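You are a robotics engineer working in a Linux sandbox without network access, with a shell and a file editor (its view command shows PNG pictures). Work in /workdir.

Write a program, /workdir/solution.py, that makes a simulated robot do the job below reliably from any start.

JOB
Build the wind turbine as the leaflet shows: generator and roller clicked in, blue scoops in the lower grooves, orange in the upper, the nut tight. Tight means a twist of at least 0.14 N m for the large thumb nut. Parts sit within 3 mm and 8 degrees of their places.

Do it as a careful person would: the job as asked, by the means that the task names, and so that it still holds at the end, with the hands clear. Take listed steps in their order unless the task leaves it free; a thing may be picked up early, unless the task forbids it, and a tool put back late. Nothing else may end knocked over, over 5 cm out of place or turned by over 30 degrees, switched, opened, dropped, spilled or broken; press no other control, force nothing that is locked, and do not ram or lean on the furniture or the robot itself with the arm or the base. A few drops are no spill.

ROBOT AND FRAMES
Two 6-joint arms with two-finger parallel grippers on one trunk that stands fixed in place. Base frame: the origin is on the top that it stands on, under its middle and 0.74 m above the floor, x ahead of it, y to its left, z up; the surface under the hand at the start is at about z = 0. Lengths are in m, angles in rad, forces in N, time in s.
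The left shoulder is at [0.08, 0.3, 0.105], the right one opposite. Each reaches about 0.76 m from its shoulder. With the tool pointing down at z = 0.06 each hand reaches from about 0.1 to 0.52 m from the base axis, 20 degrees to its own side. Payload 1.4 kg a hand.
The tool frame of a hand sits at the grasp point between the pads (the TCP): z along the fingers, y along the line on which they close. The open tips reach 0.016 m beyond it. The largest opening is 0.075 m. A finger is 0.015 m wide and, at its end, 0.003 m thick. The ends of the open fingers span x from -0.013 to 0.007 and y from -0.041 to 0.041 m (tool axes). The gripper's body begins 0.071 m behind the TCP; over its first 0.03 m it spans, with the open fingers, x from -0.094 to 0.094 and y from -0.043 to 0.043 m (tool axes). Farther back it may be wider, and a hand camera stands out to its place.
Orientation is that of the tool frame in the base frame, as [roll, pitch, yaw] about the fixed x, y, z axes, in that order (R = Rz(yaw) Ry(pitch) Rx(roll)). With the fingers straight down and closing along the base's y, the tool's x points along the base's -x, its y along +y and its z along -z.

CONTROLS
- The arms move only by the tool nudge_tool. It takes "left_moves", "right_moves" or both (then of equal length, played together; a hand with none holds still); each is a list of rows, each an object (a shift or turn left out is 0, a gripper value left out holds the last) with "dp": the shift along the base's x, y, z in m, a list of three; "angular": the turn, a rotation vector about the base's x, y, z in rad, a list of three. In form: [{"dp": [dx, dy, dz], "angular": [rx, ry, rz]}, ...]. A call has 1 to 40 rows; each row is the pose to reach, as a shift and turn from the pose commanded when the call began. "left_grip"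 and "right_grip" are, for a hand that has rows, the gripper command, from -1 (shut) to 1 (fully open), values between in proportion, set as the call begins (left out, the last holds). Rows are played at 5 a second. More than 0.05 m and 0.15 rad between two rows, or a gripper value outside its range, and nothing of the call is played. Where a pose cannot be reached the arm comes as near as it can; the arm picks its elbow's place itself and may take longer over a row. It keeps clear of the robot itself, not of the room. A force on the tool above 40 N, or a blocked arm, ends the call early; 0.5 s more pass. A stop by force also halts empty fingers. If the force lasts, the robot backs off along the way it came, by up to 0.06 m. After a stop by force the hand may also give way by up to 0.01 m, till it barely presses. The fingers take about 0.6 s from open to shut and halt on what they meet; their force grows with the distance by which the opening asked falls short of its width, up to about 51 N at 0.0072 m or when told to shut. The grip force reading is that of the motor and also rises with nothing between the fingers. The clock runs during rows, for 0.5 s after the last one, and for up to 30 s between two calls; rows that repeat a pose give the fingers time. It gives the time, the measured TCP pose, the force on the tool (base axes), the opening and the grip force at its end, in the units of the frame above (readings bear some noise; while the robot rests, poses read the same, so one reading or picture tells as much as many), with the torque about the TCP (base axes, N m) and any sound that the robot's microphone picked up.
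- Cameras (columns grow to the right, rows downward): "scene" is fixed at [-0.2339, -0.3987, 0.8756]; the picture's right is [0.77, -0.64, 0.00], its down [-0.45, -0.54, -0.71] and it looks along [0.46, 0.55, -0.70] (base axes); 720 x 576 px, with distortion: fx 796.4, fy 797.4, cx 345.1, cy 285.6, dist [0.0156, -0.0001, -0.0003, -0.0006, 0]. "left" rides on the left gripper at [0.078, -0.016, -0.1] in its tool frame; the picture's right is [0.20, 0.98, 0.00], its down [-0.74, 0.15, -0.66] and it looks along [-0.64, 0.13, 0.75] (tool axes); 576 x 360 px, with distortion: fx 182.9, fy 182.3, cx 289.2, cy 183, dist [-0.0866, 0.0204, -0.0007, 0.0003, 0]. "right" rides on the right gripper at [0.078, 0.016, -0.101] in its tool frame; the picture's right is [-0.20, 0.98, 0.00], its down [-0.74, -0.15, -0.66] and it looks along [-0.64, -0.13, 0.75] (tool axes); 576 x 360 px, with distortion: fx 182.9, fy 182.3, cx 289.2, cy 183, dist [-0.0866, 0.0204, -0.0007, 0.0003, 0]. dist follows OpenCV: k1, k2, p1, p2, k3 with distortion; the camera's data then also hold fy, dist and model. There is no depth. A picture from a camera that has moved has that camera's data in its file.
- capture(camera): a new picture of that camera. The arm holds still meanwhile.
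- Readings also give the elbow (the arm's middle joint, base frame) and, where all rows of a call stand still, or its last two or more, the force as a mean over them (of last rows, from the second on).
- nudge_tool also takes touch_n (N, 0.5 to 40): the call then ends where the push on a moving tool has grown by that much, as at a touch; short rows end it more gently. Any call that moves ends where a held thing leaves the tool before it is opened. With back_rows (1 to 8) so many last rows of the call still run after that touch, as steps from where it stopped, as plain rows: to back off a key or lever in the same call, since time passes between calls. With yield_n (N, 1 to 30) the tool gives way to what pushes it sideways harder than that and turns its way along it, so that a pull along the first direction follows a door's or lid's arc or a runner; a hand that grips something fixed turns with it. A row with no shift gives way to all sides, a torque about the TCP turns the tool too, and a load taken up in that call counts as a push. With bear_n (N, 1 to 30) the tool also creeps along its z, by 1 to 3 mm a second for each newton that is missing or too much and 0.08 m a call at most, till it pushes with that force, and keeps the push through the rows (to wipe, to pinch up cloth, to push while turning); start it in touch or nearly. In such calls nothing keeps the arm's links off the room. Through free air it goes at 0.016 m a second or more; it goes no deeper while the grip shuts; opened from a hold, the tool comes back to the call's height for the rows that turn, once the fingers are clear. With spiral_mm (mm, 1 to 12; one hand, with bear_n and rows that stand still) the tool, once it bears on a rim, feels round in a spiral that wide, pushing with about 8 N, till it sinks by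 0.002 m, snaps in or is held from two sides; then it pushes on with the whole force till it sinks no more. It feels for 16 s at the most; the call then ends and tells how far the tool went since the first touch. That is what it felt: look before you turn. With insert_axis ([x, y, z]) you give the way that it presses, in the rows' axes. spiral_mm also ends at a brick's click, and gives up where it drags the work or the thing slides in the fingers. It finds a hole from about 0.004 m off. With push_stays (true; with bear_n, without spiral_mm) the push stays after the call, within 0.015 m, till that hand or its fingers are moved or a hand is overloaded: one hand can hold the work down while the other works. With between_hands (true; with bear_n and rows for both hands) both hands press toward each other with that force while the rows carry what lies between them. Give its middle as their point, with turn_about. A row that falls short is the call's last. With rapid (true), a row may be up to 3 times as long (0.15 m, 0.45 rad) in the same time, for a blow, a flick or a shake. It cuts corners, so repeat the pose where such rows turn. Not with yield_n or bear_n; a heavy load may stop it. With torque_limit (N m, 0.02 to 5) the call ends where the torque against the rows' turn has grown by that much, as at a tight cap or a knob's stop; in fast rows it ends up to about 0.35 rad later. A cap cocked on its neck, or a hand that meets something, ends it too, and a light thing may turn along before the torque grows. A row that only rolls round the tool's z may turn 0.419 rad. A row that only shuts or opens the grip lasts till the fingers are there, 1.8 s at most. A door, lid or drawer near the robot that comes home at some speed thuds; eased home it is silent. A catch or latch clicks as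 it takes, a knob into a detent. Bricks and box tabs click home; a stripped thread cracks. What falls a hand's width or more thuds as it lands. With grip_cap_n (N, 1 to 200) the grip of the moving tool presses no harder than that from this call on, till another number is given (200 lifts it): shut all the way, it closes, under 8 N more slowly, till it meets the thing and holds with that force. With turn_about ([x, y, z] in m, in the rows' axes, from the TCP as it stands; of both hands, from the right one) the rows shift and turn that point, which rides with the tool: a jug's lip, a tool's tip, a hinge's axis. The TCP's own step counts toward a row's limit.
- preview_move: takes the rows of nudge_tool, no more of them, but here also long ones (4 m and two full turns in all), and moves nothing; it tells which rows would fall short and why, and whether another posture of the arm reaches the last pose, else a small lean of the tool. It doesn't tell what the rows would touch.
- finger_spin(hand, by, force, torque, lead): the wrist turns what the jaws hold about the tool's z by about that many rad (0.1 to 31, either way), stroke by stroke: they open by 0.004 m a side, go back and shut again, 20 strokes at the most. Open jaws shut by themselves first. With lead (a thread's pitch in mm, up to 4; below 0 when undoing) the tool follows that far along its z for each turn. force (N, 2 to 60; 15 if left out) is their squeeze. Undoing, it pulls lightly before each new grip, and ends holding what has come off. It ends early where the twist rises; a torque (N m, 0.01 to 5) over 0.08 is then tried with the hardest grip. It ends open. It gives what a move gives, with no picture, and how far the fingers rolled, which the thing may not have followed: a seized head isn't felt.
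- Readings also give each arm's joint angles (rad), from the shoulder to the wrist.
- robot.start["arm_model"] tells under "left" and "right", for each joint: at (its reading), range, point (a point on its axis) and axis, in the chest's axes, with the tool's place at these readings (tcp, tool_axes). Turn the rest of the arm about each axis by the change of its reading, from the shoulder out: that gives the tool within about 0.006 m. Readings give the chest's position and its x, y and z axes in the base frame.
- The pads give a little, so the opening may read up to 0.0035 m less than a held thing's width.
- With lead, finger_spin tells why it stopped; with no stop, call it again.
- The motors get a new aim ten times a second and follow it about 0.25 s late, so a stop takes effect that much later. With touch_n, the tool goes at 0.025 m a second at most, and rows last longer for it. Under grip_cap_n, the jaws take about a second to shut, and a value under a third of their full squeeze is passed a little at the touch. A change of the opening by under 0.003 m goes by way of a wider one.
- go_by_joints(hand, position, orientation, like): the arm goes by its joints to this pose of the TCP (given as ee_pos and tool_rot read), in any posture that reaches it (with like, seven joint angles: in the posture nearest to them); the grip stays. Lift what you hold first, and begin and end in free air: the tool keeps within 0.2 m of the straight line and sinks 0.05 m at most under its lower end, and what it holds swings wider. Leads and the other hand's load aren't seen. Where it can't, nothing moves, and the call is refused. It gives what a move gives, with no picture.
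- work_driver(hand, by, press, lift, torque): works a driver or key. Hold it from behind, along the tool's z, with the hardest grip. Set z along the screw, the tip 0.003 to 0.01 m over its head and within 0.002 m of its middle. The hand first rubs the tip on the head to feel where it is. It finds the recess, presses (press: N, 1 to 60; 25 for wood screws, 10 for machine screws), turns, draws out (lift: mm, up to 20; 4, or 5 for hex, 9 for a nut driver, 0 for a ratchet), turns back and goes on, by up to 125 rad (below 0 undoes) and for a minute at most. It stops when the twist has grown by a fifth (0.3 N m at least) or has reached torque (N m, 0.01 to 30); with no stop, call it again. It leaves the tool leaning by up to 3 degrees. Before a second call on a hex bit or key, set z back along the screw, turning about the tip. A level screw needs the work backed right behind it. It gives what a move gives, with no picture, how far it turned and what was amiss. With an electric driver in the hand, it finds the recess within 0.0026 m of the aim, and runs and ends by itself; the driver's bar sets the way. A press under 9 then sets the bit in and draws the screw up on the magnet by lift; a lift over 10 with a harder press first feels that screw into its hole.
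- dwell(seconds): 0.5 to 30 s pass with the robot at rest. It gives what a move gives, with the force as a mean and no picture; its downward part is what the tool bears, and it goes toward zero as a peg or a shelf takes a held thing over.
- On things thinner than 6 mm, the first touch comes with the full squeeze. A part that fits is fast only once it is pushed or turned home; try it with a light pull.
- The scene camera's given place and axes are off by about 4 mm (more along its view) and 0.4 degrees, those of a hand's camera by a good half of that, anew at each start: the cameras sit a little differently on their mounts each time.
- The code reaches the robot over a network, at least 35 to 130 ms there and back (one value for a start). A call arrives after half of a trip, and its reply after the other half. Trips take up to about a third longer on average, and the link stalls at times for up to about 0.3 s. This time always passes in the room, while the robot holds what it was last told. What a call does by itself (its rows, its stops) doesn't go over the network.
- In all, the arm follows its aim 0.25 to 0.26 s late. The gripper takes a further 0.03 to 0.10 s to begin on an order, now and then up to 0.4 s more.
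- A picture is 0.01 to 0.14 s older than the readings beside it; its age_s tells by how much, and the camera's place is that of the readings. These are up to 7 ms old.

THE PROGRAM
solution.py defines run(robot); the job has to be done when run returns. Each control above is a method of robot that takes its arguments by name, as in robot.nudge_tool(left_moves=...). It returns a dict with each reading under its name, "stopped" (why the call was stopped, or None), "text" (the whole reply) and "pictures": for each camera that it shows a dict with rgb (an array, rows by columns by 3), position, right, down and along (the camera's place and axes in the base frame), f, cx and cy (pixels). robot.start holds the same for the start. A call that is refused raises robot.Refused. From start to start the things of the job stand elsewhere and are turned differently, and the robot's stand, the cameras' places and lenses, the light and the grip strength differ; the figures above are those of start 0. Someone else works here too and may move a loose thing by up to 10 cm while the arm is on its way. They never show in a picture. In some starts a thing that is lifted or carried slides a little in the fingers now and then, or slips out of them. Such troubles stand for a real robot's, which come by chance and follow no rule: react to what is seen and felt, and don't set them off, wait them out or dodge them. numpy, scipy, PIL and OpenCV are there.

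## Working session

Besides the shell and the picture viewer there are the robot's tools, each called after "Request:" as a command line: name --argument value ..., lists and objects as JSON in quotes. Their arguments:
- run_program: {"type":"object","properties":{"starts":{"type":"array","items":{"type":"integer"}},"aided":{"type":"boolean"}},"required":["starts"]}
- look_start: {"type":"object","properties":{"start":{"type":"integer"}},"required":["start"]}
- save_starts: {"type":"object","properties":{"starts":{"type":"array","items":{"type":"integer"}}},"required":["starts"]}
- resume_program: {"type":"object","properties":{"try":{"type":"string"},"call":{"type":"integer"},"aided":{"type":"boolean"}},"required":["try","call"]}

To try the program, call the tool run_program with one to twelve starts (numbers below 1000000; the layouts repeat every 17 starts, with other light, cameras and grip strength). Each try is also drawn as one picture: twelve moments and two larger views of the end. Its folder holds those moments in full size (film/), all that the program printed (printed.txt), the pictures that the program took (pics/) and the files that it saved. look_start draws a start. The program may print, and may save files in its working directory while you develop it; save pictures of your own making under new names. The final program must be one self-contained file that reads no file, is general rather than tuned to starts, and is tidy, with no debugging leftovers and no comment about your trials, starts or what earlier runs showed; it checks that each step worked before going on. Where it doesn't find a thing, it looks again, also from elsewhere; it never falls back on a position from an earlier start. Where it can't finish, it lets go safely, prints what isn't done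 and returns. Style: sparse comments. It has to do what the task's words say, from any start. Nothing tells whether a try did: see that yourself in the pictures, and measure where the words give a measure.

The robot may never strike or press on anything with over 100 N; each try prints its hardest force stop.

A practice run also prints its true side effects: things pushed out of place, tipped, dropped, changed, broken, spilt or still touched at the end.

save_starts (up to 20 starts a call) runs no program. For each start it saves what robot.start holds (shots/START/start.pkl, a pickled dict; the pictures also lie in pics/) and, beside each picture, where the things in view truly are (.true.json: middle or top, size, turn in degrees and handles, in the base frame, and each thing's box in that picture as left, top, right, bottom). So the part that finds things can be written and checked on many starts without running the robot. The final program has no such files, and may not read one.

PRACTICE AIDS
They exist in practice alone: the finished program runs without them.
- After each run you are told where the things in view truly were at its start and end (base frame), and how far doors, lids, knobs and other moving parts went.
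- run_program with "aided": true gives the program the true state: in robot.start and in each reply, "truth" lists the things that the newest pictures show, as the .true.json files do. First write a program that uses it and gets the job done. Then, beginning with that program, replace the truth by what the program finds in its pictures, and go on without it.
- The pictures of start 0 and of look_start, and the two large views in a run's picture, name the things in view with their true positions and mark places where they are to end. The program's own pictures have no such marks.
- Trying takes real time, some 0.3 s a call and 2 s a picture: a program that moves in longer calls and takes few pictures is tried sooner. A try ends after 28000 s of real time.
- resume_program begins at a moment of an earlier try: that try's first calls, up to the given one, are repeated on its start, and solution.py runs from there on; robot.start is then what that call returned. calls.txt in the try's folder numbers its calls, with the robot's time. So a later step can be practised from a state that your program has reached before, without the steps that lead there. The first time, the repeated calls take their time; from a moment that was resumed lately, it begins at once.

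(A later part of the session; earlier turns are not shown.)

Request:
run_program --starts '[212,213,214,215,216,217,218,219,220,221,222,223]' --aided true

```text
start 212: the program ran to its end; ended at 1065 s after 763 calls; force stops 0; side effects: none; picture: runs/069_start212/film.png
truly, at the start (base frame, m): ball bearing middle [0.466, 0.047, 0.004], turned -176.0 degrees; drive wheel middle [0.2, 0.172, 0.007], turned -72.0 degrees; rotor plate middle [0.427, 0.401, 0.028], turned -154.0 degrees; blue scoop middle [0.202, -0.145, 0.026], turned 13.0 degrees; blue scoop middle [0.173, 0.102, 0.026], turned 101.0 degrees; blue scoop middle [0.262, -0.064, 0.026], turned -81.0 degrees; rotor plate middle [0.479, 0.254, 0.028], turned -89.0 degrees; orange scoop middle [0.274, 0.225, 0.026], turned 162.0 degrees; orange scoop middle [0.279, 0.051, 0.026], turned -86.0 degrees; orange scoop middle [0.553, -0.094, 0.026], turned 75.0 degrees; rotor disc middle [0.26, 0.584, 0.007], turned 95.0 degrees; generator middle [0.219, 0.271, 0.018], turned -64.0 degrees; drive roller middle [0.434, -0.032, 0.006], turned 81.0 degrees; large thumb nut middle [0.373, 0.057, 0.008], turned -9.0 degrees; axle keeper middle [0.395, -0.27, 0.005], turned -90.0 degrees; axle keeper middle [0.395, -0.21, 0.005], turned -90.0 degrees
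truly, at the end (base frame, m): rotor plate middle [0.345, 0.225, 0.086], turned 146.0 degrees; blue scoop middle [0.352, 0.194, 0.087], turned -95.0 degrees; blue scoop middle [0.315, 0.235, 0.087], turned 145.0 degrees; rotor plate middle [0.345, 0.225, 0.142], turned -153.0 degrees; orange scoop middle [0.323, 0.203, 0.143], turned -153.0 degrees; orange scoop middle [0.375, 0.216, 0.143], turned -33.0 degrees; rotor disc middle [0.345, 0.225, 0.177], turned 27.0 degrees; generator middle [0.345, 0.19, 0.034], turned -148.0 degrees; large thumb nut middle [0.345, 0.225, 0.192], turned 67.0 degrees; roof panel middle [0.485, -0.638, 0.014], turned -90.0 degrees; buggy chassis middle [0.455, -0.46, 0.028], turned -90.0 degrees; wheel axle middle [0.285, -0.26, 0.022], turned -90.0 degrees
real 1676 clicks 2
tries grbwpbbbpooodn

start 213: the program ran to its end; ended at 1176 s after 856 calls; force stops 0; side effects: none; picture: runs/069_start213/film.png
truly, at the start (base frame, m): ball bearing middle [0.045, -0.144, 0.004], turned -17.0 degrees; drive wheel middle [0.301, 0.207, 0.007], turned 81.0 degrees; rotor plate middle [0.201, -0.018, 0.028], turned -133.0 degrees; blue scoop middle [0.184, -0.154, 0.026], turned -151.0 degrees; blue scoop middle [0.43, 0.15, 0.026], turned 175.0 degrees; blue scoop middle [0.371, -0.174, 0.026], turned -178.0 degrees; rotor plate middle [0.471, 0.041, 0.028], turned -95.0 degrees; orange scoop middle [0.255, -0.19, 0.026], turned -43.0 degrees; orange scoop middle [0.431, -0.159, 0.026], turned -163.0 degrees; orange scoop middle [0.324, -0.267, 0.026], turned 76.0 degrees; rotor disc middle [0.462, 0.359, 0.007], turned 175.0 degrees; generator middle [0.203, 0.192, 0.018], turned -117.0 degrees; drive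 roller middle [0.447, -0.216, 0.006], turned 164.0 degrees; large thumb nut middle [0.355, -0.078, 0.008], turned 43.0 degrees; bumper middle [0.395, -0.305, 0.007], turned -90.0 degrees; axle keeper middle [0.395, -0.36, 0.005], turned -90.0 degrees
truly, at the end (base frame, m): rotor plate middle [0.345, 0.075, 0.142], turned -148.0 degrees; blue scoop middle [0.315, 0.083, 0.087], turned 149.0 degrees; rotor plate middle [0.345, 0.075, 0.086], turned -91.0 degrees; orange scoop middle [0.325, 0.052, 0.143], turned -149.0 degrees; orange scoop middle [0.335, 0.105, 0.143], turned 91.0 degrees; rotor disc middle [0.345, 0.075, 0.177], turned 133.0 degrees; large thumb nut middle [0.345, 0.075, 0.192], turned 97.0 degrees; wheel axle middle [0.285, -0.41, 0.022], turned -90.0 degrees; buggy chassis middle [0.455, -0.61, 0.028], turned -90.0 degrees; axle keeper middle [0.395, -0.42, 0.005], turned -90.0 degrees; wheel axle middle [0.285, -0.33, 0.022], turned -90.0 degrees; roof panel middle [0.485, -0.788, 0.014], turned -90.0 degrees; axle keeper middle [0.395, -0.36, 0.005], turned -90.0 degrees; twin cell holder middle [0.49, -0.41, 0.009], turned -90.0 degrees; bumper middle [0.395, -0.305, 0.007], turned -90.0 degrees
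slid orange 0.68 0.96 [ 0.6  2.4 -1.8 -3.2  1.7  0.4]
real 1967 clicks 2
tries grbwpbbbpooodn

start 214: the program ran to its end; ended at 1128 s after 809 calls; force stops 0; side effects: none; picture: runs/069_start214/film.png
truly, at the start (base frame, m): ball bearing middle [0.043, 0.074, 0.004], turned 162.0 degrees; drive wheel middle [0.216, 0.35, 0.007], turned -20.0 degrees; rotor plate middle [0.359, 0.274, 0.028], turned -18.0 degrees; blue scoop middle [0.419, -0.044, 0.026], turned 16.0 degrees; blue scoop middle [0.264, -0.007, 0.026], turned 111.0 degrees; blue scoop middle [0.305, -0.087, 0.026], turned -70.0 degrees; rotor plate middle [0.154, 0.062, 0.028], turned 143.0 degrees; orange scoop middle [0.391, -0.167, 0.026], turned 158.0 degrees; orange scoop middle [0.203, 0.191, 0.026], turned -178.0 degrees; orange scoop middle [0.276, -0.168, 0.026], turned -106.0 degrees; rotor disc middle [0.337, 0.47, 0.007], turned 152.0 degrees; generator middle [0.254, -0.097, 0.018], turned -101.0 degrees; drive roller middle [0.453, -0.089, 0.006], turned -58.0 degrees; large thumb nut middle [0.398, 0.117, 0.008], turned 33.0 degrees; solar battery middle [0.421, -0.268, 0.011], turned 90.0 degrees; axle keeper middle [0.345, -0.31, 0.005], turned -90.0 degrees
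truly, at the end (base frame, m): rotor plate middle [0.295, 0.125, 0.142], turned -31.0 degrees; blue scoop middle [0.265, 0.132, 0.087], turned 149.0 degrees; blue scoop middle [0.304, 0.095, 0.087], turned -91.0 degrees; rotor plate middle [0.295, 0.125, 0.086], turned 149.0 degrees; orange scoop middle [0.274, 0.102, 0.143], turned -151.0 degrees; orange scoop middle [0.287, 0.154, 0.143], turned 89.0 degrees; rotor disc middle [0.295, 0.125, 0.177], turned 80.0 degrees; generator middle [0.295, 0.09, 0.034], turned 7.0 degrees; large thumb nut middle [0.295, 0.125, 0.192], turned 135.0 degrees; buggy chassis middle [0.405, -0.56, 0.028], turned -90.0 degrees; roof panel middle [0.435, -0.738, 0.014], turned -90.0 degrees; wheel axle middle [0.235, -0.36, 0.022], turned -90.0 degrees; axle keeper middle [0.345, -0.37, 0.005], turned -90.0 degrees; wheel axle middle [0.235, -0.28, 0.022], turned -90.0 degrees; buggy leaflet middle [0.594, -0.56, 0.133], turned -90.0 degrees; axle keeper middle [0.345, -0.31, 0.005], turned -90.0 degrees
misread blue
slid orange 0.57 0.92 [-4.9  1.3 -4.  -3.7 -1.9 -3.8]
slid orange 0.63 0.96 [-2.6  0.   1.3 -0.2 -3.2 -0.1]
real 1872 clicks 2
tries grbwpbbbbpooodn

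start 215: the program ran to its end; ended at 1153 s after 832 calls; force stops 0; side effects: none; picture: runs/069_start215/film.png
truly, at the start (base frame, m): ball bearing middle [0.168, -0.128, 0.004], turned -171.0 degrees; drive wheel middle [0.468, 0.233, 0.007], turned -30.0 degrees; rotor plate middle [0.292, 0.331, 0.028], turned -81.0 degrees; blue scoop middle [0.433, -0.004, 0.026], turned 94.0 degrees; blue scoop middle [0.274, 0.179, 0.026], turned 147.0 degrees; blue scoop middle [0.22, -0.049, 0.026], turned -76.0 degrees; rotor plate middle [0.449, 0.122, 0.028], turned 4.0 degrees; orange scoop middle [0.299, -0.016, 0.026], turned 34.0 degrees; orange scoop middle [0.391, 0.237, 0.026], turned -16.0 degrees; orange scoop middle [0.37, -0.146, 0.026], turned 36.0 degrees; rotor disc middle [0.388, 0.508, 0.007], turned -139.0 degrees; generator middle [0.322, 0.043, 0.018], turned 35.0 degrees; drive roller middle [0.246, 0.063, 0.006], turned 169.0 degrees; large thumb nut middle [0.21, 0.234, 0.008], turned 124.0 degrees; axle keeper middle [0.395, -0.32, 0.005], turned -90.0 degrees; axle keeper middle [0.395, -0.26, 0.005], turned -90.0 degrees
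truly, at the end (base frame, m): rotor plate middle [0.345, 0.175, 0.142], turned -153.0 degrees; blue scoop middle [0.314, 0.182, 0.087], turned 147.0 degrees; blue scoop middle [0.354, 0.145, 0.087], turned -91.0 degrees; rotor plate middle [0.345, 0.175, 0.086], turned 29.0 degrees; orange scoop middle [0.376, 0.166, 0.143], turned -32.0 degrees; orange scoop middle [0.323, 0.154, 0.143], turned -153.0 degrees; rotor disc middle [0.345, 0.175, 0.177], turned 170.0 degrees; generator middle [0.345, 0.14, 0.034], turned 95.0 degrees; large thumb nut middle [0.345, 0.175, 0.192], turned -136.0 degrees; roof panel middle [0.485, -0.688, 0.014], turned -90.0 degrees; buggy chassis middle [0.455, -0.51, 0.028], turned -90.0 degrees; wheel axle middle [0.285, -0.23, 0.022], turned -90.0 degrees
slid orange 0.76 0.98 [ 2.4 -0.6 -0.7 -1.3  2.6 -2.2]
slid orange 0.68 0.98 [ 3.7 -0.9 -1.2  1.1  3.1 -1. ]
real 1892 clicks 2
tries grbwpbbbbpoooodn

start 216: the program ran to its end; ended at 1175 s after 870 calls; force stops 0; side effects: none; picture: runs/069_start216/film.png
truly, at the start (base frame, m): ball bearing middle [0.157, 0.087, 0.004], turned -126.0 degrees; drive wheel middle [0.193, 0.208, 0.007], turned -169.0 degrees; rotor plate middle [0.437, 0.386, 0.028], turned -51.0 degrees; blue scoop middle [0.209, 0.053, 0.026], turned -97.0 degrees; blue scoop middle [0.394, -0.016, 0.026], turned 95.0 degrees; blue scoop middle [0.409, -0.094, 0.026], turned 96.0 degrees; rotor plate middle [0.476, 0.19, 0.028], turned -89.0 degrees; orange scoop middle [0.347, 0.047, 0.026], turned -40.0 degrees; orange scoop middle [0.499, 0.032, 0.026], turned 163.0 degrees; orange scoop middle [0.201, -0.099, 0.026], turned 34.0 degrees; rotor disc middle [0.277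, 0.539, 0.007], turned -2.0 degrees; generator middle [0.332, -0.014, 0.018], turned -165.0 degrees; drive roller middle [0.08, 0.034, 0.006], turned -80.0 degrees; large thumb nut middle [0.313, -0.107, 0.008], turned -164.0 degrees; axle keeper middle [0.395, -0.32, 0.005], turned -90.0 degrees; axle keeper middle [0.395, -0.26, 0.005], turned -90.0 degrees
truly, at the end (base frame, m): rotor plate middle [0.345, 0.175, 0.142], turned -32.0 degrees; blue scoop middle [0.353, 0.144, 0.087], turned -91.0 degrees; blue scoop middle [0.315, 0.182, 0.087], turned 149.0 degrees; rotor plate middle [0.345, 0.175, 0.086], turned -91.0 degrees; orange scoop middle [0.376, 0.167, 0.143], turned -31.0 degrees; orange scoop middle [0.323, 0.153, 0.143], turned -150.0 degrees; orange scoop middle [0.338, 0.205, 0.143], turned 87.0 degrees; rotor disc middle [0.345, 0.175, 0.177], turned -58.0 degrees; generator middle [0.345, 0.14, 0.034], turned -79.0 degrees; large thumb nut middle [0.345, 0.175, 0.192], turned -99.0 degrees; roof panel middle [0.485, -0.688, 0.014], turned -90.0 degrees; buggy chassis middle [0.455, -0.51, 0.028], turned -90.0 degrees
slid wheel 0.36 0.94 [ 1.1  0.1  2.5 -0.5 -4.4  0.4]
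slid plate 0.46 0.82 [ 0.  -0.  -0.  -0.1  0.2 -9.7]
real 1786 clicks 2
tries ggrbwpbbbbbbbpooodn

start 217: the program ran to its end; ended at 1132 s after 845 calls; force stops 0; side effects: none; picture: runs/069_start217/film.png
truly, at the start (base frame, m): ball bearing middle [0.393, 0.048, 0.004], turned -120.0 degrees; drive wheel middle [0.162, 0.321, 0.007], turned 36.0 degrees; rotor plate middle [0.416, 0.316, 0.028], turned -100.0 degrees; blue scoop middle [0.12, -0.093, 0.026], turned -34.0 degrees; blue scoop middle [0.315, 0.289, 0.026], turned 88.0 degrees; blue scoop middle [0.397, -0.071, 0.026], turned 16.0 degrees; rotor plate middle [0.463, 0.159, 0.028], turned 149.0 degrees; orange scoop middle [0.493, -0.142, 0.026], turned 133.0 degrees; orange scoop middle [0.249, -0.022, 0.026], turned 80.0 degrees; orange scoop middle [0.311, 0.003, 0.026], turned -64.0 degrees; rotor disc middle [0.45, 0.509, 0.007], turned -24.0 degrees; generator middle [0.221, 0.129, 0.018], turned 176.0 degrees; drive roller middle [0.338, -0.074, 0.006], turned -144.0 degrees; large thumb nut middle [0.241, 0.251, 0.008], turned -105.0 degrees; axle keeper middle [0.395, -0.32, 0.005], turned -90.0 degrees; axle keeper middle [0.395, -0.26, 0.005], turned -90.0 degrees
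truly, at the end (base frame, m): rotor plate middle [0.345, 0.175, 0.086], turned -89.0 degrees; blue scoop middle [0.355, 0.145, 0.087], turned -89.0 degrees; blue scoop middle [0.315, 0.181, 0.087], turned 152.0 degrees; rotor plate middle [0.345, 0.175, 0.142], turned 90.0 degrees; orange scoop middle [0.336, 0.205, 0.143], turned 90.0 degrees; orange scoop middle [0.324, 0.152, 0.143], turned -150.0 degrees; rotor disc middle [0.345, 0.175, 0.177], turned -79.0 degrees; generator middle [0.345, 0.14, 0.034], turned 175.0 degrees; large thumb nut middle [0.345, 0.175, 0.192], turned -38.0 degrees; roof panel middle [0.485, -0.688, 0.014], turned -90.0 degrees; buggy chassis middle [0.455, -0.51, 0.028], turned -90.0 degrees; wheel axle middle [0.285, -0.31, 0.022], turned -90.0 degrees; axle keeper middle [0.395, -0.32, 0.005], turned -90.0 degrees
Trying again: the blue is not where it was.
real 1734 clicks 2
tries grbwpbbbpooodn

start 218: the program ran to its end; ended at 1184 s after 822 calls; force stops 0; side effects: none; picture: runs/069_start218/film.png
truly, at the start (base frame, m): ball bearing middle [0.418, -0.199, 0.004], turned -91.0 degrees; drive wheel middle [0.239, 0.244, 0.007], turned 17.0 degrees; rotor plate middle [0.413, 0.257, 0.028], turned -92.0 degrees; blue scoop middle [0.076, -0.03, 0.026], turned -94.0 degrees; blue scoop middle [0.131, -0.001, 0.026], turned -60.0 degrees; blue scoop middle [0.232, -0.066, 0.026], turned -56.0 degrees; rotor plate middle [0.421, 0.119, 0.028], turned -90.0 degrees; orange scoop middle [0.336, -0.106, 0.026], turned -120.0 degrees; orange scoop middle [0.222, 0.05, 0.026], turned -149.0 degrees; orange scoop middle [0.204, 0.128, 0.026], turned 99.0 degrees; rotor disc middle [0.222,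 0.364, 0.007], turned 26.0 degrees; generator middle [0.07, 0.077, 0.018], turned -138.0 degrees; drive roller middle [0.155, 0.212, 0.006], turned 68.0 degrees; large thumb nut middle [0.434, -0.077, 0.008], turned 84.0 degrees; solar battery middle [0.421, -0.268, 0.011], turned 90.0 degrees; axle keeper middle [0.345, -0.31, 0.005], turned -90.0 degrees
truly, at the end (base frame, m): rotor plate middle [0.295, 0.125, 0.142], turned -151.0 degrees; blue scoop middle [0.304, 0.094, 0.087], turned -91.0 degrees; blue scoop middle [0.265, 0.132, 0.087], turned 150.0 degrees; rotor plate middle [0.295, 0.125, 0.086], turned -90.0 degrees; orange scoop middle [0.274, 0.102, 0.143], turned -151.0 degrees; orange scoop middle [0.286, 0.155, 0.143], turned 89.0 degrees; rotor disc middle [0.295, 0.125, 0.177], turned -55.0 degrees; generator middle [0.295, 0.09, 0.034], turned -151.0 degrees; large thumb nut middle [0.295, 0.125, 0.192], turned 126.0 degrees; buggy chassis middle [0.405, -0.56, 0.028], turned -90.0 degrees; roof panel middle [0.435, -0.738, 0.014], turned -90.0 degrees; wheel axle middle [0.235, -0.36, 0.022], turned -90.0 degrees; axle keeper middle [0.345, -0.37, 0.005], turned -90.0 degrees; wheel axle middle [0.235, -0.28, 0.022], turned -90.0 degrees; buggy leaflet middle [0.594, -0.56, 0.133], turned -90.0 degrees; twin cell holder middle [0.44, -0.36, 0.009], turned -90.0 degrees
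misread blue
Trying again: the blue is not where it was.
slid orange 0.54 1.0 [-2.9 -0.1  2.7  0.5 -4.5  0.6]
real 1949 clicks 2
tries grbwpbbbpooodn

start 219: the program ran to its end; ended at 1219 s after 836 calls; force stops 0; side effects: none; picture: runs/069_start219/film.png
truly, at the start (base frame, m): ball bearing middle [0.3, 0.137, 0.004], turned 80.0 degrees; drive wheel middle [0.231, 0.145, 0.007], turned -42.0 degrees; rotor plate middle [0.397, 0.545, 0.028], turned 98.0 degrees; blue scoop middle [0.621, 0.004, 0.026], turned 168.0 degrees; blue scoop middle [0.407, 0.054, 0.026], turned 68.0 degrees; blue scoop middle [0.248, 0.248, 0.026], turned 162.0 degrees; rotor plate middle [0.468, 0.295, 0.028], turned -66.0 degrees; orange scoop middle [0.162, 0.28, 0.026], turned -37.0 degrees; orange scoop middle [0.259, 0.346, 0.026], turned 114.0 degrees; orange scoop middle [0.513, 0.086, 0.026], turned -106.0 degrees; rotor disc middle [0.177, 0.465, 0.007], turned 164.0 degrees; generator middle [0.161, 0.334, 0.018], turned -68.0 degrees; drive roller middle [0.371, -0.011, 0.006], turned -159.0 degrees; large thumb nut middle [0.346, 0.076, 0.008], turned 60.0 degrees; axle keeper middle [0.395, -0.22, 0.005], turned -90.0 degrees; buggy chassis middle [0.455, -0.41, 0.028], turned -90.0 degrees
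truly, at the end (base frame, m): rotor plate middle [0.345, 0.275, 0.142], turned 85.0 degrees; blue scoop middle [0.316, 0.284, 0.087], turned 147.0 degrees; blue scoop middle [0.352, 0.244, 0.087], turned -96.0 degrees; rotor plate middle [0.345, 0.275, 0.086], turned -95.0 degrees; orange scoop middle [0.322, 0.254, 0.143], turned -155.0 degrees; rotor disc middle [0.345, 0.275, 0.177], turned 84.0 degrees; generator middle [0.345, 0.24, 0.034], turned -164.0 degrees; large thumb nut middle [0.345, 0.275, 0.192], turned 136.0 degrees; roof panel middle [0.485, -0.588, 0.014], turned -90.0 degrees; panel rest middle [0.485, -0.588, 0.006], turned -90.0 degrees; buggy chassis middle [0.455, -0.41, 0.028], turned -90.0 degrees
Trying again: the plate is not where it was.
askew 5 1.5
real 1813 clicks 2
tries ggrbwpbbbpooodn

start 220: the program ran to its end; ended at 1263 s after 954 calls; force stops 0; side effects: none; picture: runs/069_start220/film.png
truly, at the start (base frame, m): ball bearing middle [0.208, 0.478, 0.004], turned -49.0 degrees; drive wheel middle [0.44, 0.743, 0.007], turned -159.0 degrees; rotor plate middle [0.438, 0.615, 0.028], turned -87.0 degrees; blue scoop middle [0.366, 0.33, 0.026], turned -96.0 degrees; blue scoop middle [0.292, 0.329, 0.026], turned -30.0 degrees; blue scoop middle [0.444, 0.318, 0.026], turned -82.0 degrees; rotor plate middle [0.48, 0.49, 0.028], turned -87.0 degrees; orange scoop middle [0.307, 0.378, 0.026], turned 29.0 degrees; orange scoop middle [0.269, 0.217, 0.026], turned 30.0 degrees; orange scoop middle [0.431, 0.166, 0.026], turned -49.0 degrees; rotor disc middle [0.168, 0.655, 0.007], turned -27.0 degrees; generator middle [0.161, 0.381, 0.018], turned -114.0 degrees; drive roller middle [0.133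, 0.165, 0.006], turned 36.0 degrees; large thumb nut middle [0.331, 0.227, 0.008], turned 137.0 degrees; buggy chassis middle [0.455, -0.21, 0.028], turned -90.0 degrees; roof panel middle [0.485, -0.388, 0.014], turned -90.0 degrees
truly, at the end (base frame, m): rotor plate middle [0.345, 0.475, 0.142], turned -148.0 degrees; blue scoop middle [0.355, 0.445, 0.087], turned -89.0 degrees; blue scoop middle [0.315, 0.481, 0.087], turned 152.0 degrees; rotor plate middle [0.345, 0.475, 0.086], turned -88.0 degrees; orange scoop middle [0.325, 0.451, 0.143], turned -150.0 degrees; orange scoop middle [0.377, 0.469, 0.143], turned -30.0 degrees; rotor disc middle [0.345, 0.475, 0.177], turned -69.0 degrees; generator middle [0.345, 0.44, 0.034], turned 127.0 degrees; large thumb nut middle [0.345, 0.475, 0.192], turned -126.0 degrees
slid blue 0.58 0.96 [ 0.2 -1.7  0.2  2.1  0.3 -0.1]
Trying again: the plate is not where it was.
slid nut 0.82 1.0 [-0.2  0.1  0.7 -0.  -5.5  0. ]
real 2076 clicks 2
tries grbwpbbbbbbbbbbbbbbpooodn

start 221: the program ran to its end; ended at 1123 s after 812 calls; force stops 0; side effects: none; picture: runs/069_start221/film.png
truly, at the start (base frame, m): ball bearing middle [0.45, -0.047, 0.004], turned 93.0 degrees; drive wheel middle [0.209, 0.466, 0.007], turned 172.0 degrees; rotor plate middle [0.353, 0.29, 0.028], turned -89.0 degrees; blue scoop middle [0.123, 0.179, 0.026], turned 180.0 degrees; blue scoop middle [0.508, -0.01, 0.026], turned -128.0 degrees; blue scoop middle [0.228, 0.006, 0.026], turned -135.0 degrees; rotor plate middle [0.48, 0.13, 0.028], turned -90.0 degrees; orange scoop middle [0.305, -0.071, 0.026], turned -134.0 degrees; orange scoop middle [0.196, 0.068, 0.026], turned 14.0 degrees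; orange scoop middle [0.222, 0.123, 0.026], turned -55.0 degrees; rotor disc middle [0.428, 0.466, 0.007], turned -172.0 degrees; generator middle [0.313, -0.178, 0.018], turned -62.0 degrees; drive roller middle [0.16, -0.009, 0.006], turned -71.0 degrees; large thumb nut middle [0.438, 0.007, 0.008], turned -77.0 degrees; axle keeper middle [0.395, -0.31, 0.005], turned -90.0 degrees; bumper middle [0.395, -0.255, 0.007], turned -90.0 degrees
truly, at the end (base frame, m): rotor plate middle [0.345, 0.125, 0.142], turned -153.0 degrees; blue scoop middle [0.353, 0.095, 0.087], turned -93.0 degrees; blue scoop middle [0.315, 0.134, 0.087], turned 148.0 degrees; rotor plate middle [0.345, 0.125, 0.086], turned -92.0 degrees; orange scoop middle [0.323, 0.103, 0.143], turned -154.0 degrees; orange scoop middle [0.375, 0.116, 0.143], turned -32.0 degrees; rotor disc middle [0.345, 0.125, 0.177], turned 143.0 degrees; generator middle [0.345, 0.09, 0.034], turned -98.0 degrees; large thumb nut middle [0.345, 0.125, 0.192], turned -49.0 degrees; buggy chassis middle [0.455, -0.56, 0.028], turned -90.0 degrees; roof panel middle [0.485, -0.738, 0.014], turned -90.0 degrees; wheel axle middle [0.285, -0.28, 0.022], turned -90.0 degrees
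misread orange
misread orange
real 1847 clicks 2
tries ggrbwpbbbpooodn

start 222: the program ran to its end; ended at 1041 s after 775 calls; force stops 0; side effects: none; picture: runs/069_start222/film.png
truly, at the start (base frame, m): ball bearing middle [0.272, 0.067, 0.004], turned -53.0 degrees; drive wheel middle [0.157, 0.029, 0.007], turned -38.0 degrees; rotor plate middle [0.414, 0.321, 0.028], turned -73.0 degrees; blue scoop middle [0.185, -0.063, 0.026], turned 15.0 degrees; blue scoop middle [0.37, -0.075, 0.026], turned 123.0 degrees; blue scoop middle [0.264, 0.256, 0.026], turned -3.0 degrees; rotor plate middle [0.457, 0.149, 0.028], turned -160.0 degrees; orange scoop middle [0.273, 0.338, 0.026], turned -44.0 degrees; orange scoop middle [0.212, -0.116, 0.026], turned 49.0 degrees; orange scoop middle [0.442, -0.079, 0.026], turned 136.0 degrees; rotor disc middle [0.208, 0.442, 0.007], turned 156.0 degrees; generator middle [0.132, -0.116, 0.018], turned -60.0 degrees; drive roller middle [0.391, 0.009, 0.006], turned -84.0 degrees; large thumb nut middle [0.453, -0.003, 0.008], turned -56.0 degrees; axle keeper middle [0.395, -0.32, 0.005], turned -90.0 degrees; axle keeper middle [0.395, -0.26, 0.005], turned -90.0 degrees
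truly, at the end (base frame, m): rotor plate middle [0.345, 0.175, 0.086], turned -88.0 degrees; blue scoop middle [0.355, 0.146, 0.087], turned -89.0 degrees; blue scoop middle [0.314, 0.181, 0.087], turned 150.0 degrees; rotor plate middle [0.345, 0.175, 0.142], turned -152.0 degrees; orange scoop middle [0.322, 0.152, 0.143], turned -152.0 degrees; rotor disc middle [0.345, 0.175, 0.177], turned 76.0 degrees; generator middle [0.345, 0.14, 0.034], turned 25.0 degrees; large thumb nut middle [0.345, 0.175, 0.192], turned 9.0 degrees; roof panel middle [0.485, -0.688, 0.014], turned -90.0 degrees; buggy chassis middle [0.455, -0.51, 0.028], turned -90.0 degrees; wheel axle middle [0.285, -0.31, 0.022], turned -90.0 degrees; axle keeper middle [0.395, -0.32, 0.005], turned -90.0 degrees; wheel axle middle [0.285, -0.23, 0.022], turned -90.0 degrees
slid blue 0.62 0.86 [-0.6 -2.8  0.8  3.5 -0.7 -0.2]
slid plate 0.64 0.82 [-1.2 -0.3  1.8  0.1  0.9 -0.5]
slid plate 0.65 0.84 [-1.  -0.1  0.9 -0.2  0.8 -0.4]
real 1812 clicks 2
tries grbwpbbbpooooodn

start 223: the program ran to its end; ended at 1073 s after 760 calls; force stops 0; side effects: none; picture: runs/069_start223/film.png
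truly, at the start (base frame, m): ball bearing middle [0.453, 0.048, 0.004], turned -138.0 degrees; drive wheel middle [0.301, 0.447, 0.007], turned 47.0 degrees; rotor plate middle [0.43, 0.562, 0.028], turned 43.0 degrees; blue scoop middle [0.215, 0.33, 0.026], turned -89.0 degrees; blue scoop middle [0.299, 0.136, 0.026], turned -77.0 degrees; blue scoop middle [0.243, 0.107, 0.026], turned 19.0 degrees; rotor plate middle [0.447, 0.313, 0.028], turned 71.0 degrees; orange scoop middle [0.186, 0.186, 0.026], turned -130.0 degrees; orange scoop middle [0.356, 0.008, 0.026], turned 7.0 degrees; orange scoop middle [0.225, -0.073, 0.026], turned -73.0 degrees; rotor disc middle [0.148, 0.512, 0.007], turned -154.0 degrees; generator middle [0.386, 0.423, 0.018], turned 70.0 degrees; drive roller middle [0.235, 0.19, 0.006], turned -129.0 degrees; large thumb nut middle [0.392, 0.088, 0.008], turned -149.0 degrees; axle keeper middle [0.395, -0.22, 0.005], turned -90.0 degrees; buggy chassis middle [0.455, -0.41, 0.028], turned -90.0 degrees
truly, at the end (base frame, m): rotor plate middle [0.345, 0.275, 0.086], turned 29.0 degrees; blue scoop middle [0.315, 0.282, 0.087], turned 150.0 degrees; blue scoop middle [0.354, 0.245, 0.087], turned -90.0 degrees; rotor plate middle [0.345, 0.275, 0.142], turned 90.0 degrees; orange scoop middle [0.325, 0.252, 0.143], turned -150.0 degrees; orange scoop middle [0.336, 0.305, 0.143], turned 91.0 degrees; orange scoop middle [0.376, 0.268, 0.143], turned -28.0 degrees; rotor disc middle [0.345, 0.275, 0.177], turned 116.0 degrees; generator middle [0.345, 0.24, 0.034], turned 23.0 degrees; drive roller middle [0.345, 0.24, 0.048], turned -169.0 degrees; large thumb nut middle [0.345, 0.275, 0.192], turned -82.0 degrees; roof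 panel middle [0.485, -0.588, 0.014], turned -90.0 degrees; panel rest middle [0.485, -0.588, 0.006], turned -90.0 degrees; buggy chassis middle [0.455, -0.41, 0.028], turned -90.0 degrees
real 1856 clicks 2
tries ggrbwpbbbpooodn
```

```bash
cd /workdir && rm -rf dev_069 && cp -r dev dev_069 && sed -n '/SAVED s5/,/SAVED s8/p' runs/069_start220/v.txt | cut -c1-170
```

```text
SAVED s5 at call 230 t272.6
plan blue 2.4 left [357. 332.] tilt 40 arc -21 spot None
  [235 t280.3] every row is in reach
  [238 t284.7] look (571, 647) 1.8s ODD plate(-0.3 1.3 -0.9 0.2 tilt 0/0.6)
   sink 2.6 2.6 2.3 1.8 3.9 3.0
closed [ 0.17 -0.34 -0.45] gap 4.2
  [247 t294.0] look (589, 647) 1.0s ODD plate(-0.3 1.3 -0.9 0.2 tilt 0/0.6)
[253] blue lined off -0.1 -0.6 12 | err -0 -0.6 0 | foot 71 tilt 2 (0.6) | F -1.8 -1.2 0.8
   sink 2.2 3.6 2.8 2.3 2.9 2.7 6.3 6.2 7.5
[263] blue entered off 2.9 1.2 5.9 | err -0.2 -1 -0 | foot 65 tilt 2 (1.2) | F -6.1 -1 -0.5
[267] blue lined off -0.8 0.2 12.3 | err -0.3 -0.8 0.3 | foot 71 tilt 2 (0.5) | F 0 -1.2 -3.4
   sink -1.2 -1.0 -0.4 -1.3 -1.2 0.8 2.7 5.3
[276] blue entered off 3 1.9 6.4 | err -0.3 -1 0.3 | foot 66 tilt 2 (0.5) | F -1.8 -1.5 0.4
[280] blue lined off -4.8 -1.9 12.1 | err -0.4 -0.7 0 | foot 71 tilt 2 (0.8) | F 4.2 1.9 1.2
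   sink -2.5 -1.8 -2.7 -2.2 -1.8 2.5 4.5
[288] blue entered off 2.3 -0.5 6.7 | err -0.2 -1.3 -0.4 | foot 66 tilt 2 (0.8) | F -6.4 0.4 -2
[292] blue lined off -3.7 -0.1 12.8 | err -0.3 -0.5 -0.1 | foot 72 tilt 2 (0.9) | F -5.6 -0.8 -3
   sink -4.2 -0.8 -0.3 -2.1 -2.6 1.7 1.9 5.3
[301] blue entered off 1.4 2.2 6.7 | err -0.9 -0.2 -0.4 | foot 66 tilt 2 (0.7) | F -1.9 -0.5 0.7
[305] blue lined off -0.9 -1.5 13.4 | err -0.2 -0.1 0.5 | foot 73 tilt 2 (0.9) | F -5.4 1.3 -3.2
   sink -3.1 -2.1 0.3 -0.6 -1.8 -0.5 3.9 3.0 6.4
[315] blue entered off 4.3 1.6 6.4 | err -1 0 0.4 | foot 66 tilt 2 (1.0) | F -5.1 -1.5 -1.7
[319] blue lined off -0.3 0.4 12.7 | err 0.1 -0.3 0.7 | foot 72 tilt 2 (0.8) | F -5.9 0.5 -2.9
   sink -2.2 -2.4 -2.8 -2.4 -2.4 -1.8 -1.2 0.8 8.1
[329] blue entered off 0.7 1.3 5.3 | err -0.5 0.8 0.1 | foot 64 tilt 2 (0.8) | F 5 -1.5 5.2
[333] blue lined off -1.9 -0.8 13.3 | err -0.8 -0.9 0.3 | foot 73 tilt 2 (1.1) | F -5.3 1.2 -3.3
   sink -1.0 2.6 3.2 2.7 1.5 -2.1 1.0 4.3 8.0 8.6
[344] blue entered off 0.9 1.8 6.6 | err -1.1 0.5 -0.3 | foot 66 tilt 3 (1.7) | F -0.9 -1.4 1.4
[348] blue lined off -3.2 -0.8 14.3 | err 0 -0.5 0.2 | foot 74 tilt 2 (0.6) | F -5.1 0.2 -2.7
   sink -1.0 -2.6 -2.9 -2.1 -3.2 0.6 1.2 2.3 2.9 6.3
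[359] blue entered off 0.2 -0.2 4.1 | err -0.2 -0.8 -0 | foot 64 tilt 2 (0.8) | F 2.8 -0.6 5.6
[363] blue lined off -0.2 2.3 12.7 | err -1 -0.6 -0.3 | foot 72 tilt 2 (0.7) | F -6.3 -0.7 -2.9
   sink 1.8 2.4 1.9 1.6 2.3 -1.4 2.4 4.5 5.1 7.9
[374] blue entered off 2.1 4.5 6.1 | err -0.6 -0.4 -0.9 | foot 66 tilt 2 (0.9) | F -2.1 -1.1 2.9
[378] blue lined off -3 -3.4 11.7 | err -0.6 -0.1 0.6 | foot 71 tilt 2 (0.8) | F 6.6 1.3 0.7
   sink -2.1 -3.6 -2.5 -2.4 -0.1 0.6 2.4 5.3
[387] blue entered off 1.9 -2.2 6.1 | err -0.6 0 -0 | foot 66 tilt 2 (0.9) | F -1 0.1 2
[391] blue lined off 0.9 0.8 14 | err -0.1 -0.2 -0 | foot 74 tilt 2 (0.4) | F -6.3 -0.5 -3.7
   sink 3.0 2.9 2.1 0.9 1.0 -0.8 0.0 2.8 6.8 7.8 7.0 9.1
[404] blue entered off 0.8 3.9 5.7 | err -1 0.7 -0.4 | foot 65 tilt 2 (1.1) | F 1.7 -3.7 4.4
[408] blue lined off -1.9 -1.5 11.3 | err 0.2 -0.8 0.2 | foot 70 tilt 2 (0.9) | F 6.9 1.2 1
   sink -3.9 0.6 1.2 -0.3 1.6 1.6 3.1 -0.3 2.9 2.2 2.3 2.4 2.6 3.9 4.0 8.2
[425] blue entered off 0.1 -0.7 -0 | err 0.1 0 -0.1 | foot 60 tilt 2 (1.0) | F -1.2 -1 3.4
[426] blue seen off -0.3 -1 0.3 | err 0.2 -0.1 0.1 | foot 60 tilt 2 (1.0) | F -1.2 -1 3.4
[427] blue trued off 0 0.3 0.7 | err -0.5 -0 0.7 | foot 60 tilt 2 (0.7) | F 6.7 -1 1.5
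[428] blue trued off 0.5 -1 0.7 | err 0.7 -0.5 0.7 | foot 60 tilt 2 (0.4) | F 5.1 0.7 2.7
[429] blue trued off 0.5 0.1 0.9 | err 0.1 0.2 0.8 | foot 60 tilt 2 (0.8) | F 5.7 -1.5 2.7
[430] blue trued off -0.1 -0 0.5 | err -0.2 0.1 0.4 | foot 60 tilt 2 (0.7) | F 5.5 -0.9 2.2
[431] blue trued off 0.3 -0 0.6 | err -0.6 0 -0.4 | foot 60 tilt 2 (1.0) | F 5.3 -0.8 3.8
[432] blue trued off -0.9 -0.7 0.9 | err -0.4 -0.3 -0.2 | foot 60 tilt 2 (0.4) | F 5.3 -0.7 2.1
[433] blue trued off -0 0.3 0.8 | err -0.3 -0.2 0.7 | foot 60 tilt 2 (0.8) | F 3.9 -0.7 0
[434] blue trued off -0.1 0 0.9 | err -0.2 0 -0.3 | foot 60 tilt 2 (0.5) | F 5.4 -0.2 2.8
let go blue False [-0.22 -0.13  0.88  0.41  0.42 -2.05]
[439] done blue est 0.8 -29.4 60.8 lean -0.4 -1.1 | err -0.4 -0.9 -0.2 | z 61 113 yaw -90.0 tilt 0
SAVED s6 at call 439 t453.2
plan blue 2.8 left [435. 318.] tilt 4 arc 20 spot None
  [445 t468.4] every row is in reach
   sink 1.4 0.8 -0.4 2.5 1.8 1.2
closed [-0.75 -0.87 -0.85] gap 4.6
[463] blue lined off -0 0.9 11.7 | err 0.4 -0.4 0.2 | foot 72 tilt 1 (0.6) | F 7.8 3.6 2.8
   sink 2.9 2.3 2.5 2.9 2.8 1.9 2.7 4.0 5.1 -3.8 2.3 3.0 3.4 3.3 5.2 9.6
[480] blue entered off 0.2 0.1 -0.6 | err 0.6 -0.4 -1.1 | foot 61 tilt 0 (0.9) | F -6.7 -4.1 -2.5
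slid blue 0.58 0.96 [ 0.2 -1.7  0.2  2.1  0.3 -0.1]
[481] blue seen off 0.7 -1.5 -0.5 | err 0.6 -0.3 -1.4 | foot 61 tilt 0 (1.7) | F -6.7 -4.1 -2.5
let go blue False [ 0.18  0.11  0.14  0.87 -0.32  0.08]
[486] done blue est 25.3 16.6 60.5 lean -0.9 -0.4 | err -0.1 -0 -0.6 | z 61 113 yaw 32.0 tilt 0
SAVED s7 at call 486 t512.1
plan blue 3.4 left [288. 322.] tilt 4 arc 5 spot None
  [491 t523.7] every row is in reach
  [494 t528.4] look (577, 671) 0.9s ODD generator(-0.1 0.9 -0.1 tilt 0/0.7)
   sink 2.0 1.7 1.5 2.8 2.2
closed [ 0.77 -0.17  0.18] gap 4.0
  [502 t536.7] look (600, 698) 2.7s ODD generator(-0.1 0.9 -0.1 tilt 0/0.7)
[508] blue lined off 0.2 0.6 14.3 | err 0.3 0.4 0.3 | foot 74 tilt 1 (0.8) | F -2.6 -1.2 0.4
   sink 1.8 2.8 2.6 2.4 0.7 2.2 1.8 2.6 1.7 0.9 2.0 1.8 2.7 7.1 8.1
[524] blue entered off 0.2 0.1 0.2 | err 0.3 -0.2 0.2 | foot 60 tilt 1 (0.9) | F 0.6 1.4 4.3
[525] blue seen off 0.7 0.1 0.2 | err 0.5 -0.3 0.3 | foot 60 tilt 1 (0.7) | F 0.6 1.4 4.3
let go blue False [-0.16  0.18  0.81 -0.49 -0.52 -0.8 ]
askew -3 1.8
[530] done blue est -26.6 14.2 61 lean 0.5 -0 | err -0.6 0.2 -0 | z 61 113 yaw 152.0 tilt 0
SAVED s8 at call 530 t570.1
```

```bash
cd /workdir && sed -n '/SAVED s5/,/SAVED s8/p' runs/069_start216/v.txt | cut -c1-170; cat tmp/mont.py tmp/mp.py
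```

```text
SAVED s5 at call 275 t331.2
plan blue 2.1 left [414. -95.] tilt 40 arc 9 spot None
  [280 t340.2] every row is in reach
   sink 1.4 2.7 1.6
closed [ 1.65 -0.23 -0.37] gap 4.0
[296] blue lined off 1.3 -0.7 14.9 | err -0.8 0.7 0.6 | foot 74 tilt 1 (0.8) | F 2.7 -1.1 -0.9
   sink 1.5 1.9 3.0 1.8 2.9 3.0
[303] blue entered off -3.2 1.3 7.5 | err -0.1 0.5 0.3 | foot 67 tilt 1 (0.3) | F 3 -2.4 2.9
[307] blue lined off 0.8 -0.5 11.3 | err 0 0.6 -0.1 | foot 71 tilt 0 (0.4) | F -1 0.1 2.3
   sink 2.7 2.3 2.5 2.5 3.2 2.5 4.5 6.0 2.9 2.7 6.9 10.3
[320] blue entered off 0.9 -0.2 0.4 | err 0.1 -0.1 0.1 | foot 60 tilt 1 (0.4) | F -0.9 -0.1 6.9
[321] blue seen off 0.2 -1 0.6 | err 0.1 -0.2 0.2 | foot 60 tilt 1 (0.7) | F -0.9 -0.1 6.9
let go blue False [ 0.22  0.14  1.5  -0.59  0.1   0.81]
[326] done blue est -25.3 15.3 61.2 lean -0 -0.1 | err -0 0.5 0.2 | z 61 113 yaw 149.0 tilt 0
SAVED s6 at call 326 t389.2
plan blue 2.5 left [196.  53.] tilt 4 arc 20 spot None
  [331 t397.9] every row is in reach
   sink 0.6 1.7 3.0 2.2
closed [-0.22 -0.56 -0.85] gap 5.0
  [341 t409.8] look (539, 558) 1.2s ODD generator(-4.2 -1.5 0.1)
[347] blue lined off 0.6 0.2 12.4 | err 0.3 0.5 0.5 | foot 72 tilt 1 (0.6) | F 4.7 -3.4 2.3
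   sink 1.8 -0.9 2.7 1.9 3.0 1.4 2.6 3.3 2.2 1.9 0.6 1.4 4.7 7.6 7.1 8.9
[364] blue entered off 1.1 -0.6 0.1 | err -0.5 -0.2 -0.8 | foot 60 tilt 0 (1.0) | F -5.8 3.1 -2.8
[365] blue seen off 1.8 -0.6 0.3 | err -0 -0.2 -0.6 | foot 60 tilt 0 (1.1) | F -5.8 3.1 -2.8
let go blue False [-0.14  0.26  0.7  -1.25 -0.17  1.37]
[370] done blue est -0.4 -30 60.6 lean 0.6 0.2 | err -0.1 -0 -0.5 | z 61 113 yaw -91.0 tilt 0
SAVED s7 at call 370 t438.0
plan blue 7.2 left [399. -17.] tilt 30 arc 46 spot [230.   6.   0.]
  [375 t449.9] every row is in reach
   sink 1.5 3.4 3.1 2.6
closed [ 1.07 -0.86  0.11] gap 3.6
   sink 2.2 2.7 2.8 2.3 2.1 4.9
plan blue 3.0 left [230.   5.] tilt 4 arc 20 spot None
  [404 t487.1] every row is in reach
   sink 2.4 1.9 2.0 1.4 0.8
closed [ 0.03  0.57 -1.2 ] gap 5.0
[421] blue lined off -0.7 -0.1 11.9 | err 0.6 0.9 -0.1 | foot 71 tilt 2 (0.5) | F 6.2 -0.3 1.4
   sink 0.5 2.0 1.5 2.2 3.0 0.9 5.0 6.4 6.5 10.1
[432] blue entered off -0.9 0 5.5 | err 0.4 0.9 -0.4 | foot 66 tilt 2 (0.7) | F 2.9 -0.4 5.5
[436] blue lined off 1.5 -0 14.2 | err 1.6 1 0.2 | foot 74 tilt 2 (1.2) | F -6.6 0.9 -2.7
   sink 2.6 2.5 -2.1 0.5 1.1 -0.9 1.8 3.2 4.0 7.5 7.2 7.7
[449] blue entered off 1.3 0.9 5 | err 0.6 0.9 -1 | foot 65 tilt 2 (0.9) | F -2.3 0.8 3.6
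[453] blue lined off -0.2 -0.3 13.5 | err 0.8 0.5 -0.6 | foot 73 tilt 2 (1.2) | F -1.6 1.1 -4.6
   sink 2.0 2.4 1.6 2.8 1.8 2.9 2.2 1.8 1.2 3.8 2.1 8.6
[466] blue entered off -1.3 -0.5 6 | err 0.8 0.2 -0.1 | foot 66 tilt 2 (0.9) | F 3.8 -0.2 5.8
[470] blue lined off -0.5 0.3 13.5 | err 1.8 1 -0.5 | foot 73 tilt 2 (0.7) | F -7.2 0.7 -3.1
   sink -0.1 1.6 0.3 -4.0 -2.7 -1.6 -0.5 2.2 2.7 2.2 2.5 1.9 0.7 3.0 6.9
[486] blue entered off 0.1 1.4 -0.2 | err 0.8 -0 -0.1 | foot 60 tilt 2 (0.1) | F 2.3 -0.3 4
[487] blue seen off 0.8 1.7 -0.1 | err 1.6 0.1 -0.1 | foot 60 tilt 2 (0.3) | F 2.3 -0.3 4
let go blue False [-0.07 -0.04  0.76  0.66 -0.45  0.51]
askew 3 1.8
[492] done blue est 26.8 13.4 60.8 lean -1.2 0.4 | err 0 -0.4 -0.4 | z 61 113 yaw 27.0 tilt 0
SAVED s8 at call 492 t569.1
import sys,glob
from PIL import Image,ImageDraw
run=sorted(glob.glob(f'/workdir/runs/{sys.argv[1]}*'))[0];ns=sys.argv[2:];C=min(len(ns),3)
have=[int(f[-10:-6]) for f in glob.glob(run+'/v*_h.jpg')];S=420
o=Image.new('RGB',(S*C,S*((len(ns)+2)//3)))
for k,n in enumerate(ns):
    n=min(have,key=lambda h:abs(h-int(n)))
    a=Image.open(f'{run}/v{n:04d}_h.jpg');o.paste(a.crop((390,260,770,640)).resize((S,S),Image.LANCZOS),(k%3*S,k//3*S));ImageDraw.Draw(o).text((k%3*S+4,k//3*S+4),str(n),fill='yellow')
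o.save('/workdir/tmp/a.png')
import sys,glob
from PIL import Image,ImageDraw
run=sorted(glob.glob(f'/workdir/runs/{sys.argv[1]}*'))[0];ns=sys.argv[2:];C=min(len(ns),4);S=330
o=Image.new('RGB',(S*C,S*((len(ns)+C-1)//C)))
for k,n in enumerate(ns):
    f=glob.glob(f'{run}/pics/{int(n):03d}_*.png')[0]
    a=Image.open(f).rotate(180);o.paste(a.crop((190,130,390,330)).resize((S,S),Image.LANCZOS),(k%C*S,k//C*S));ImageDraw.Draw(o).text((k%C*S+4,k//C*S+4),str(n),fill='yellow')
o.save('/workdir/tmp/a.png')
```

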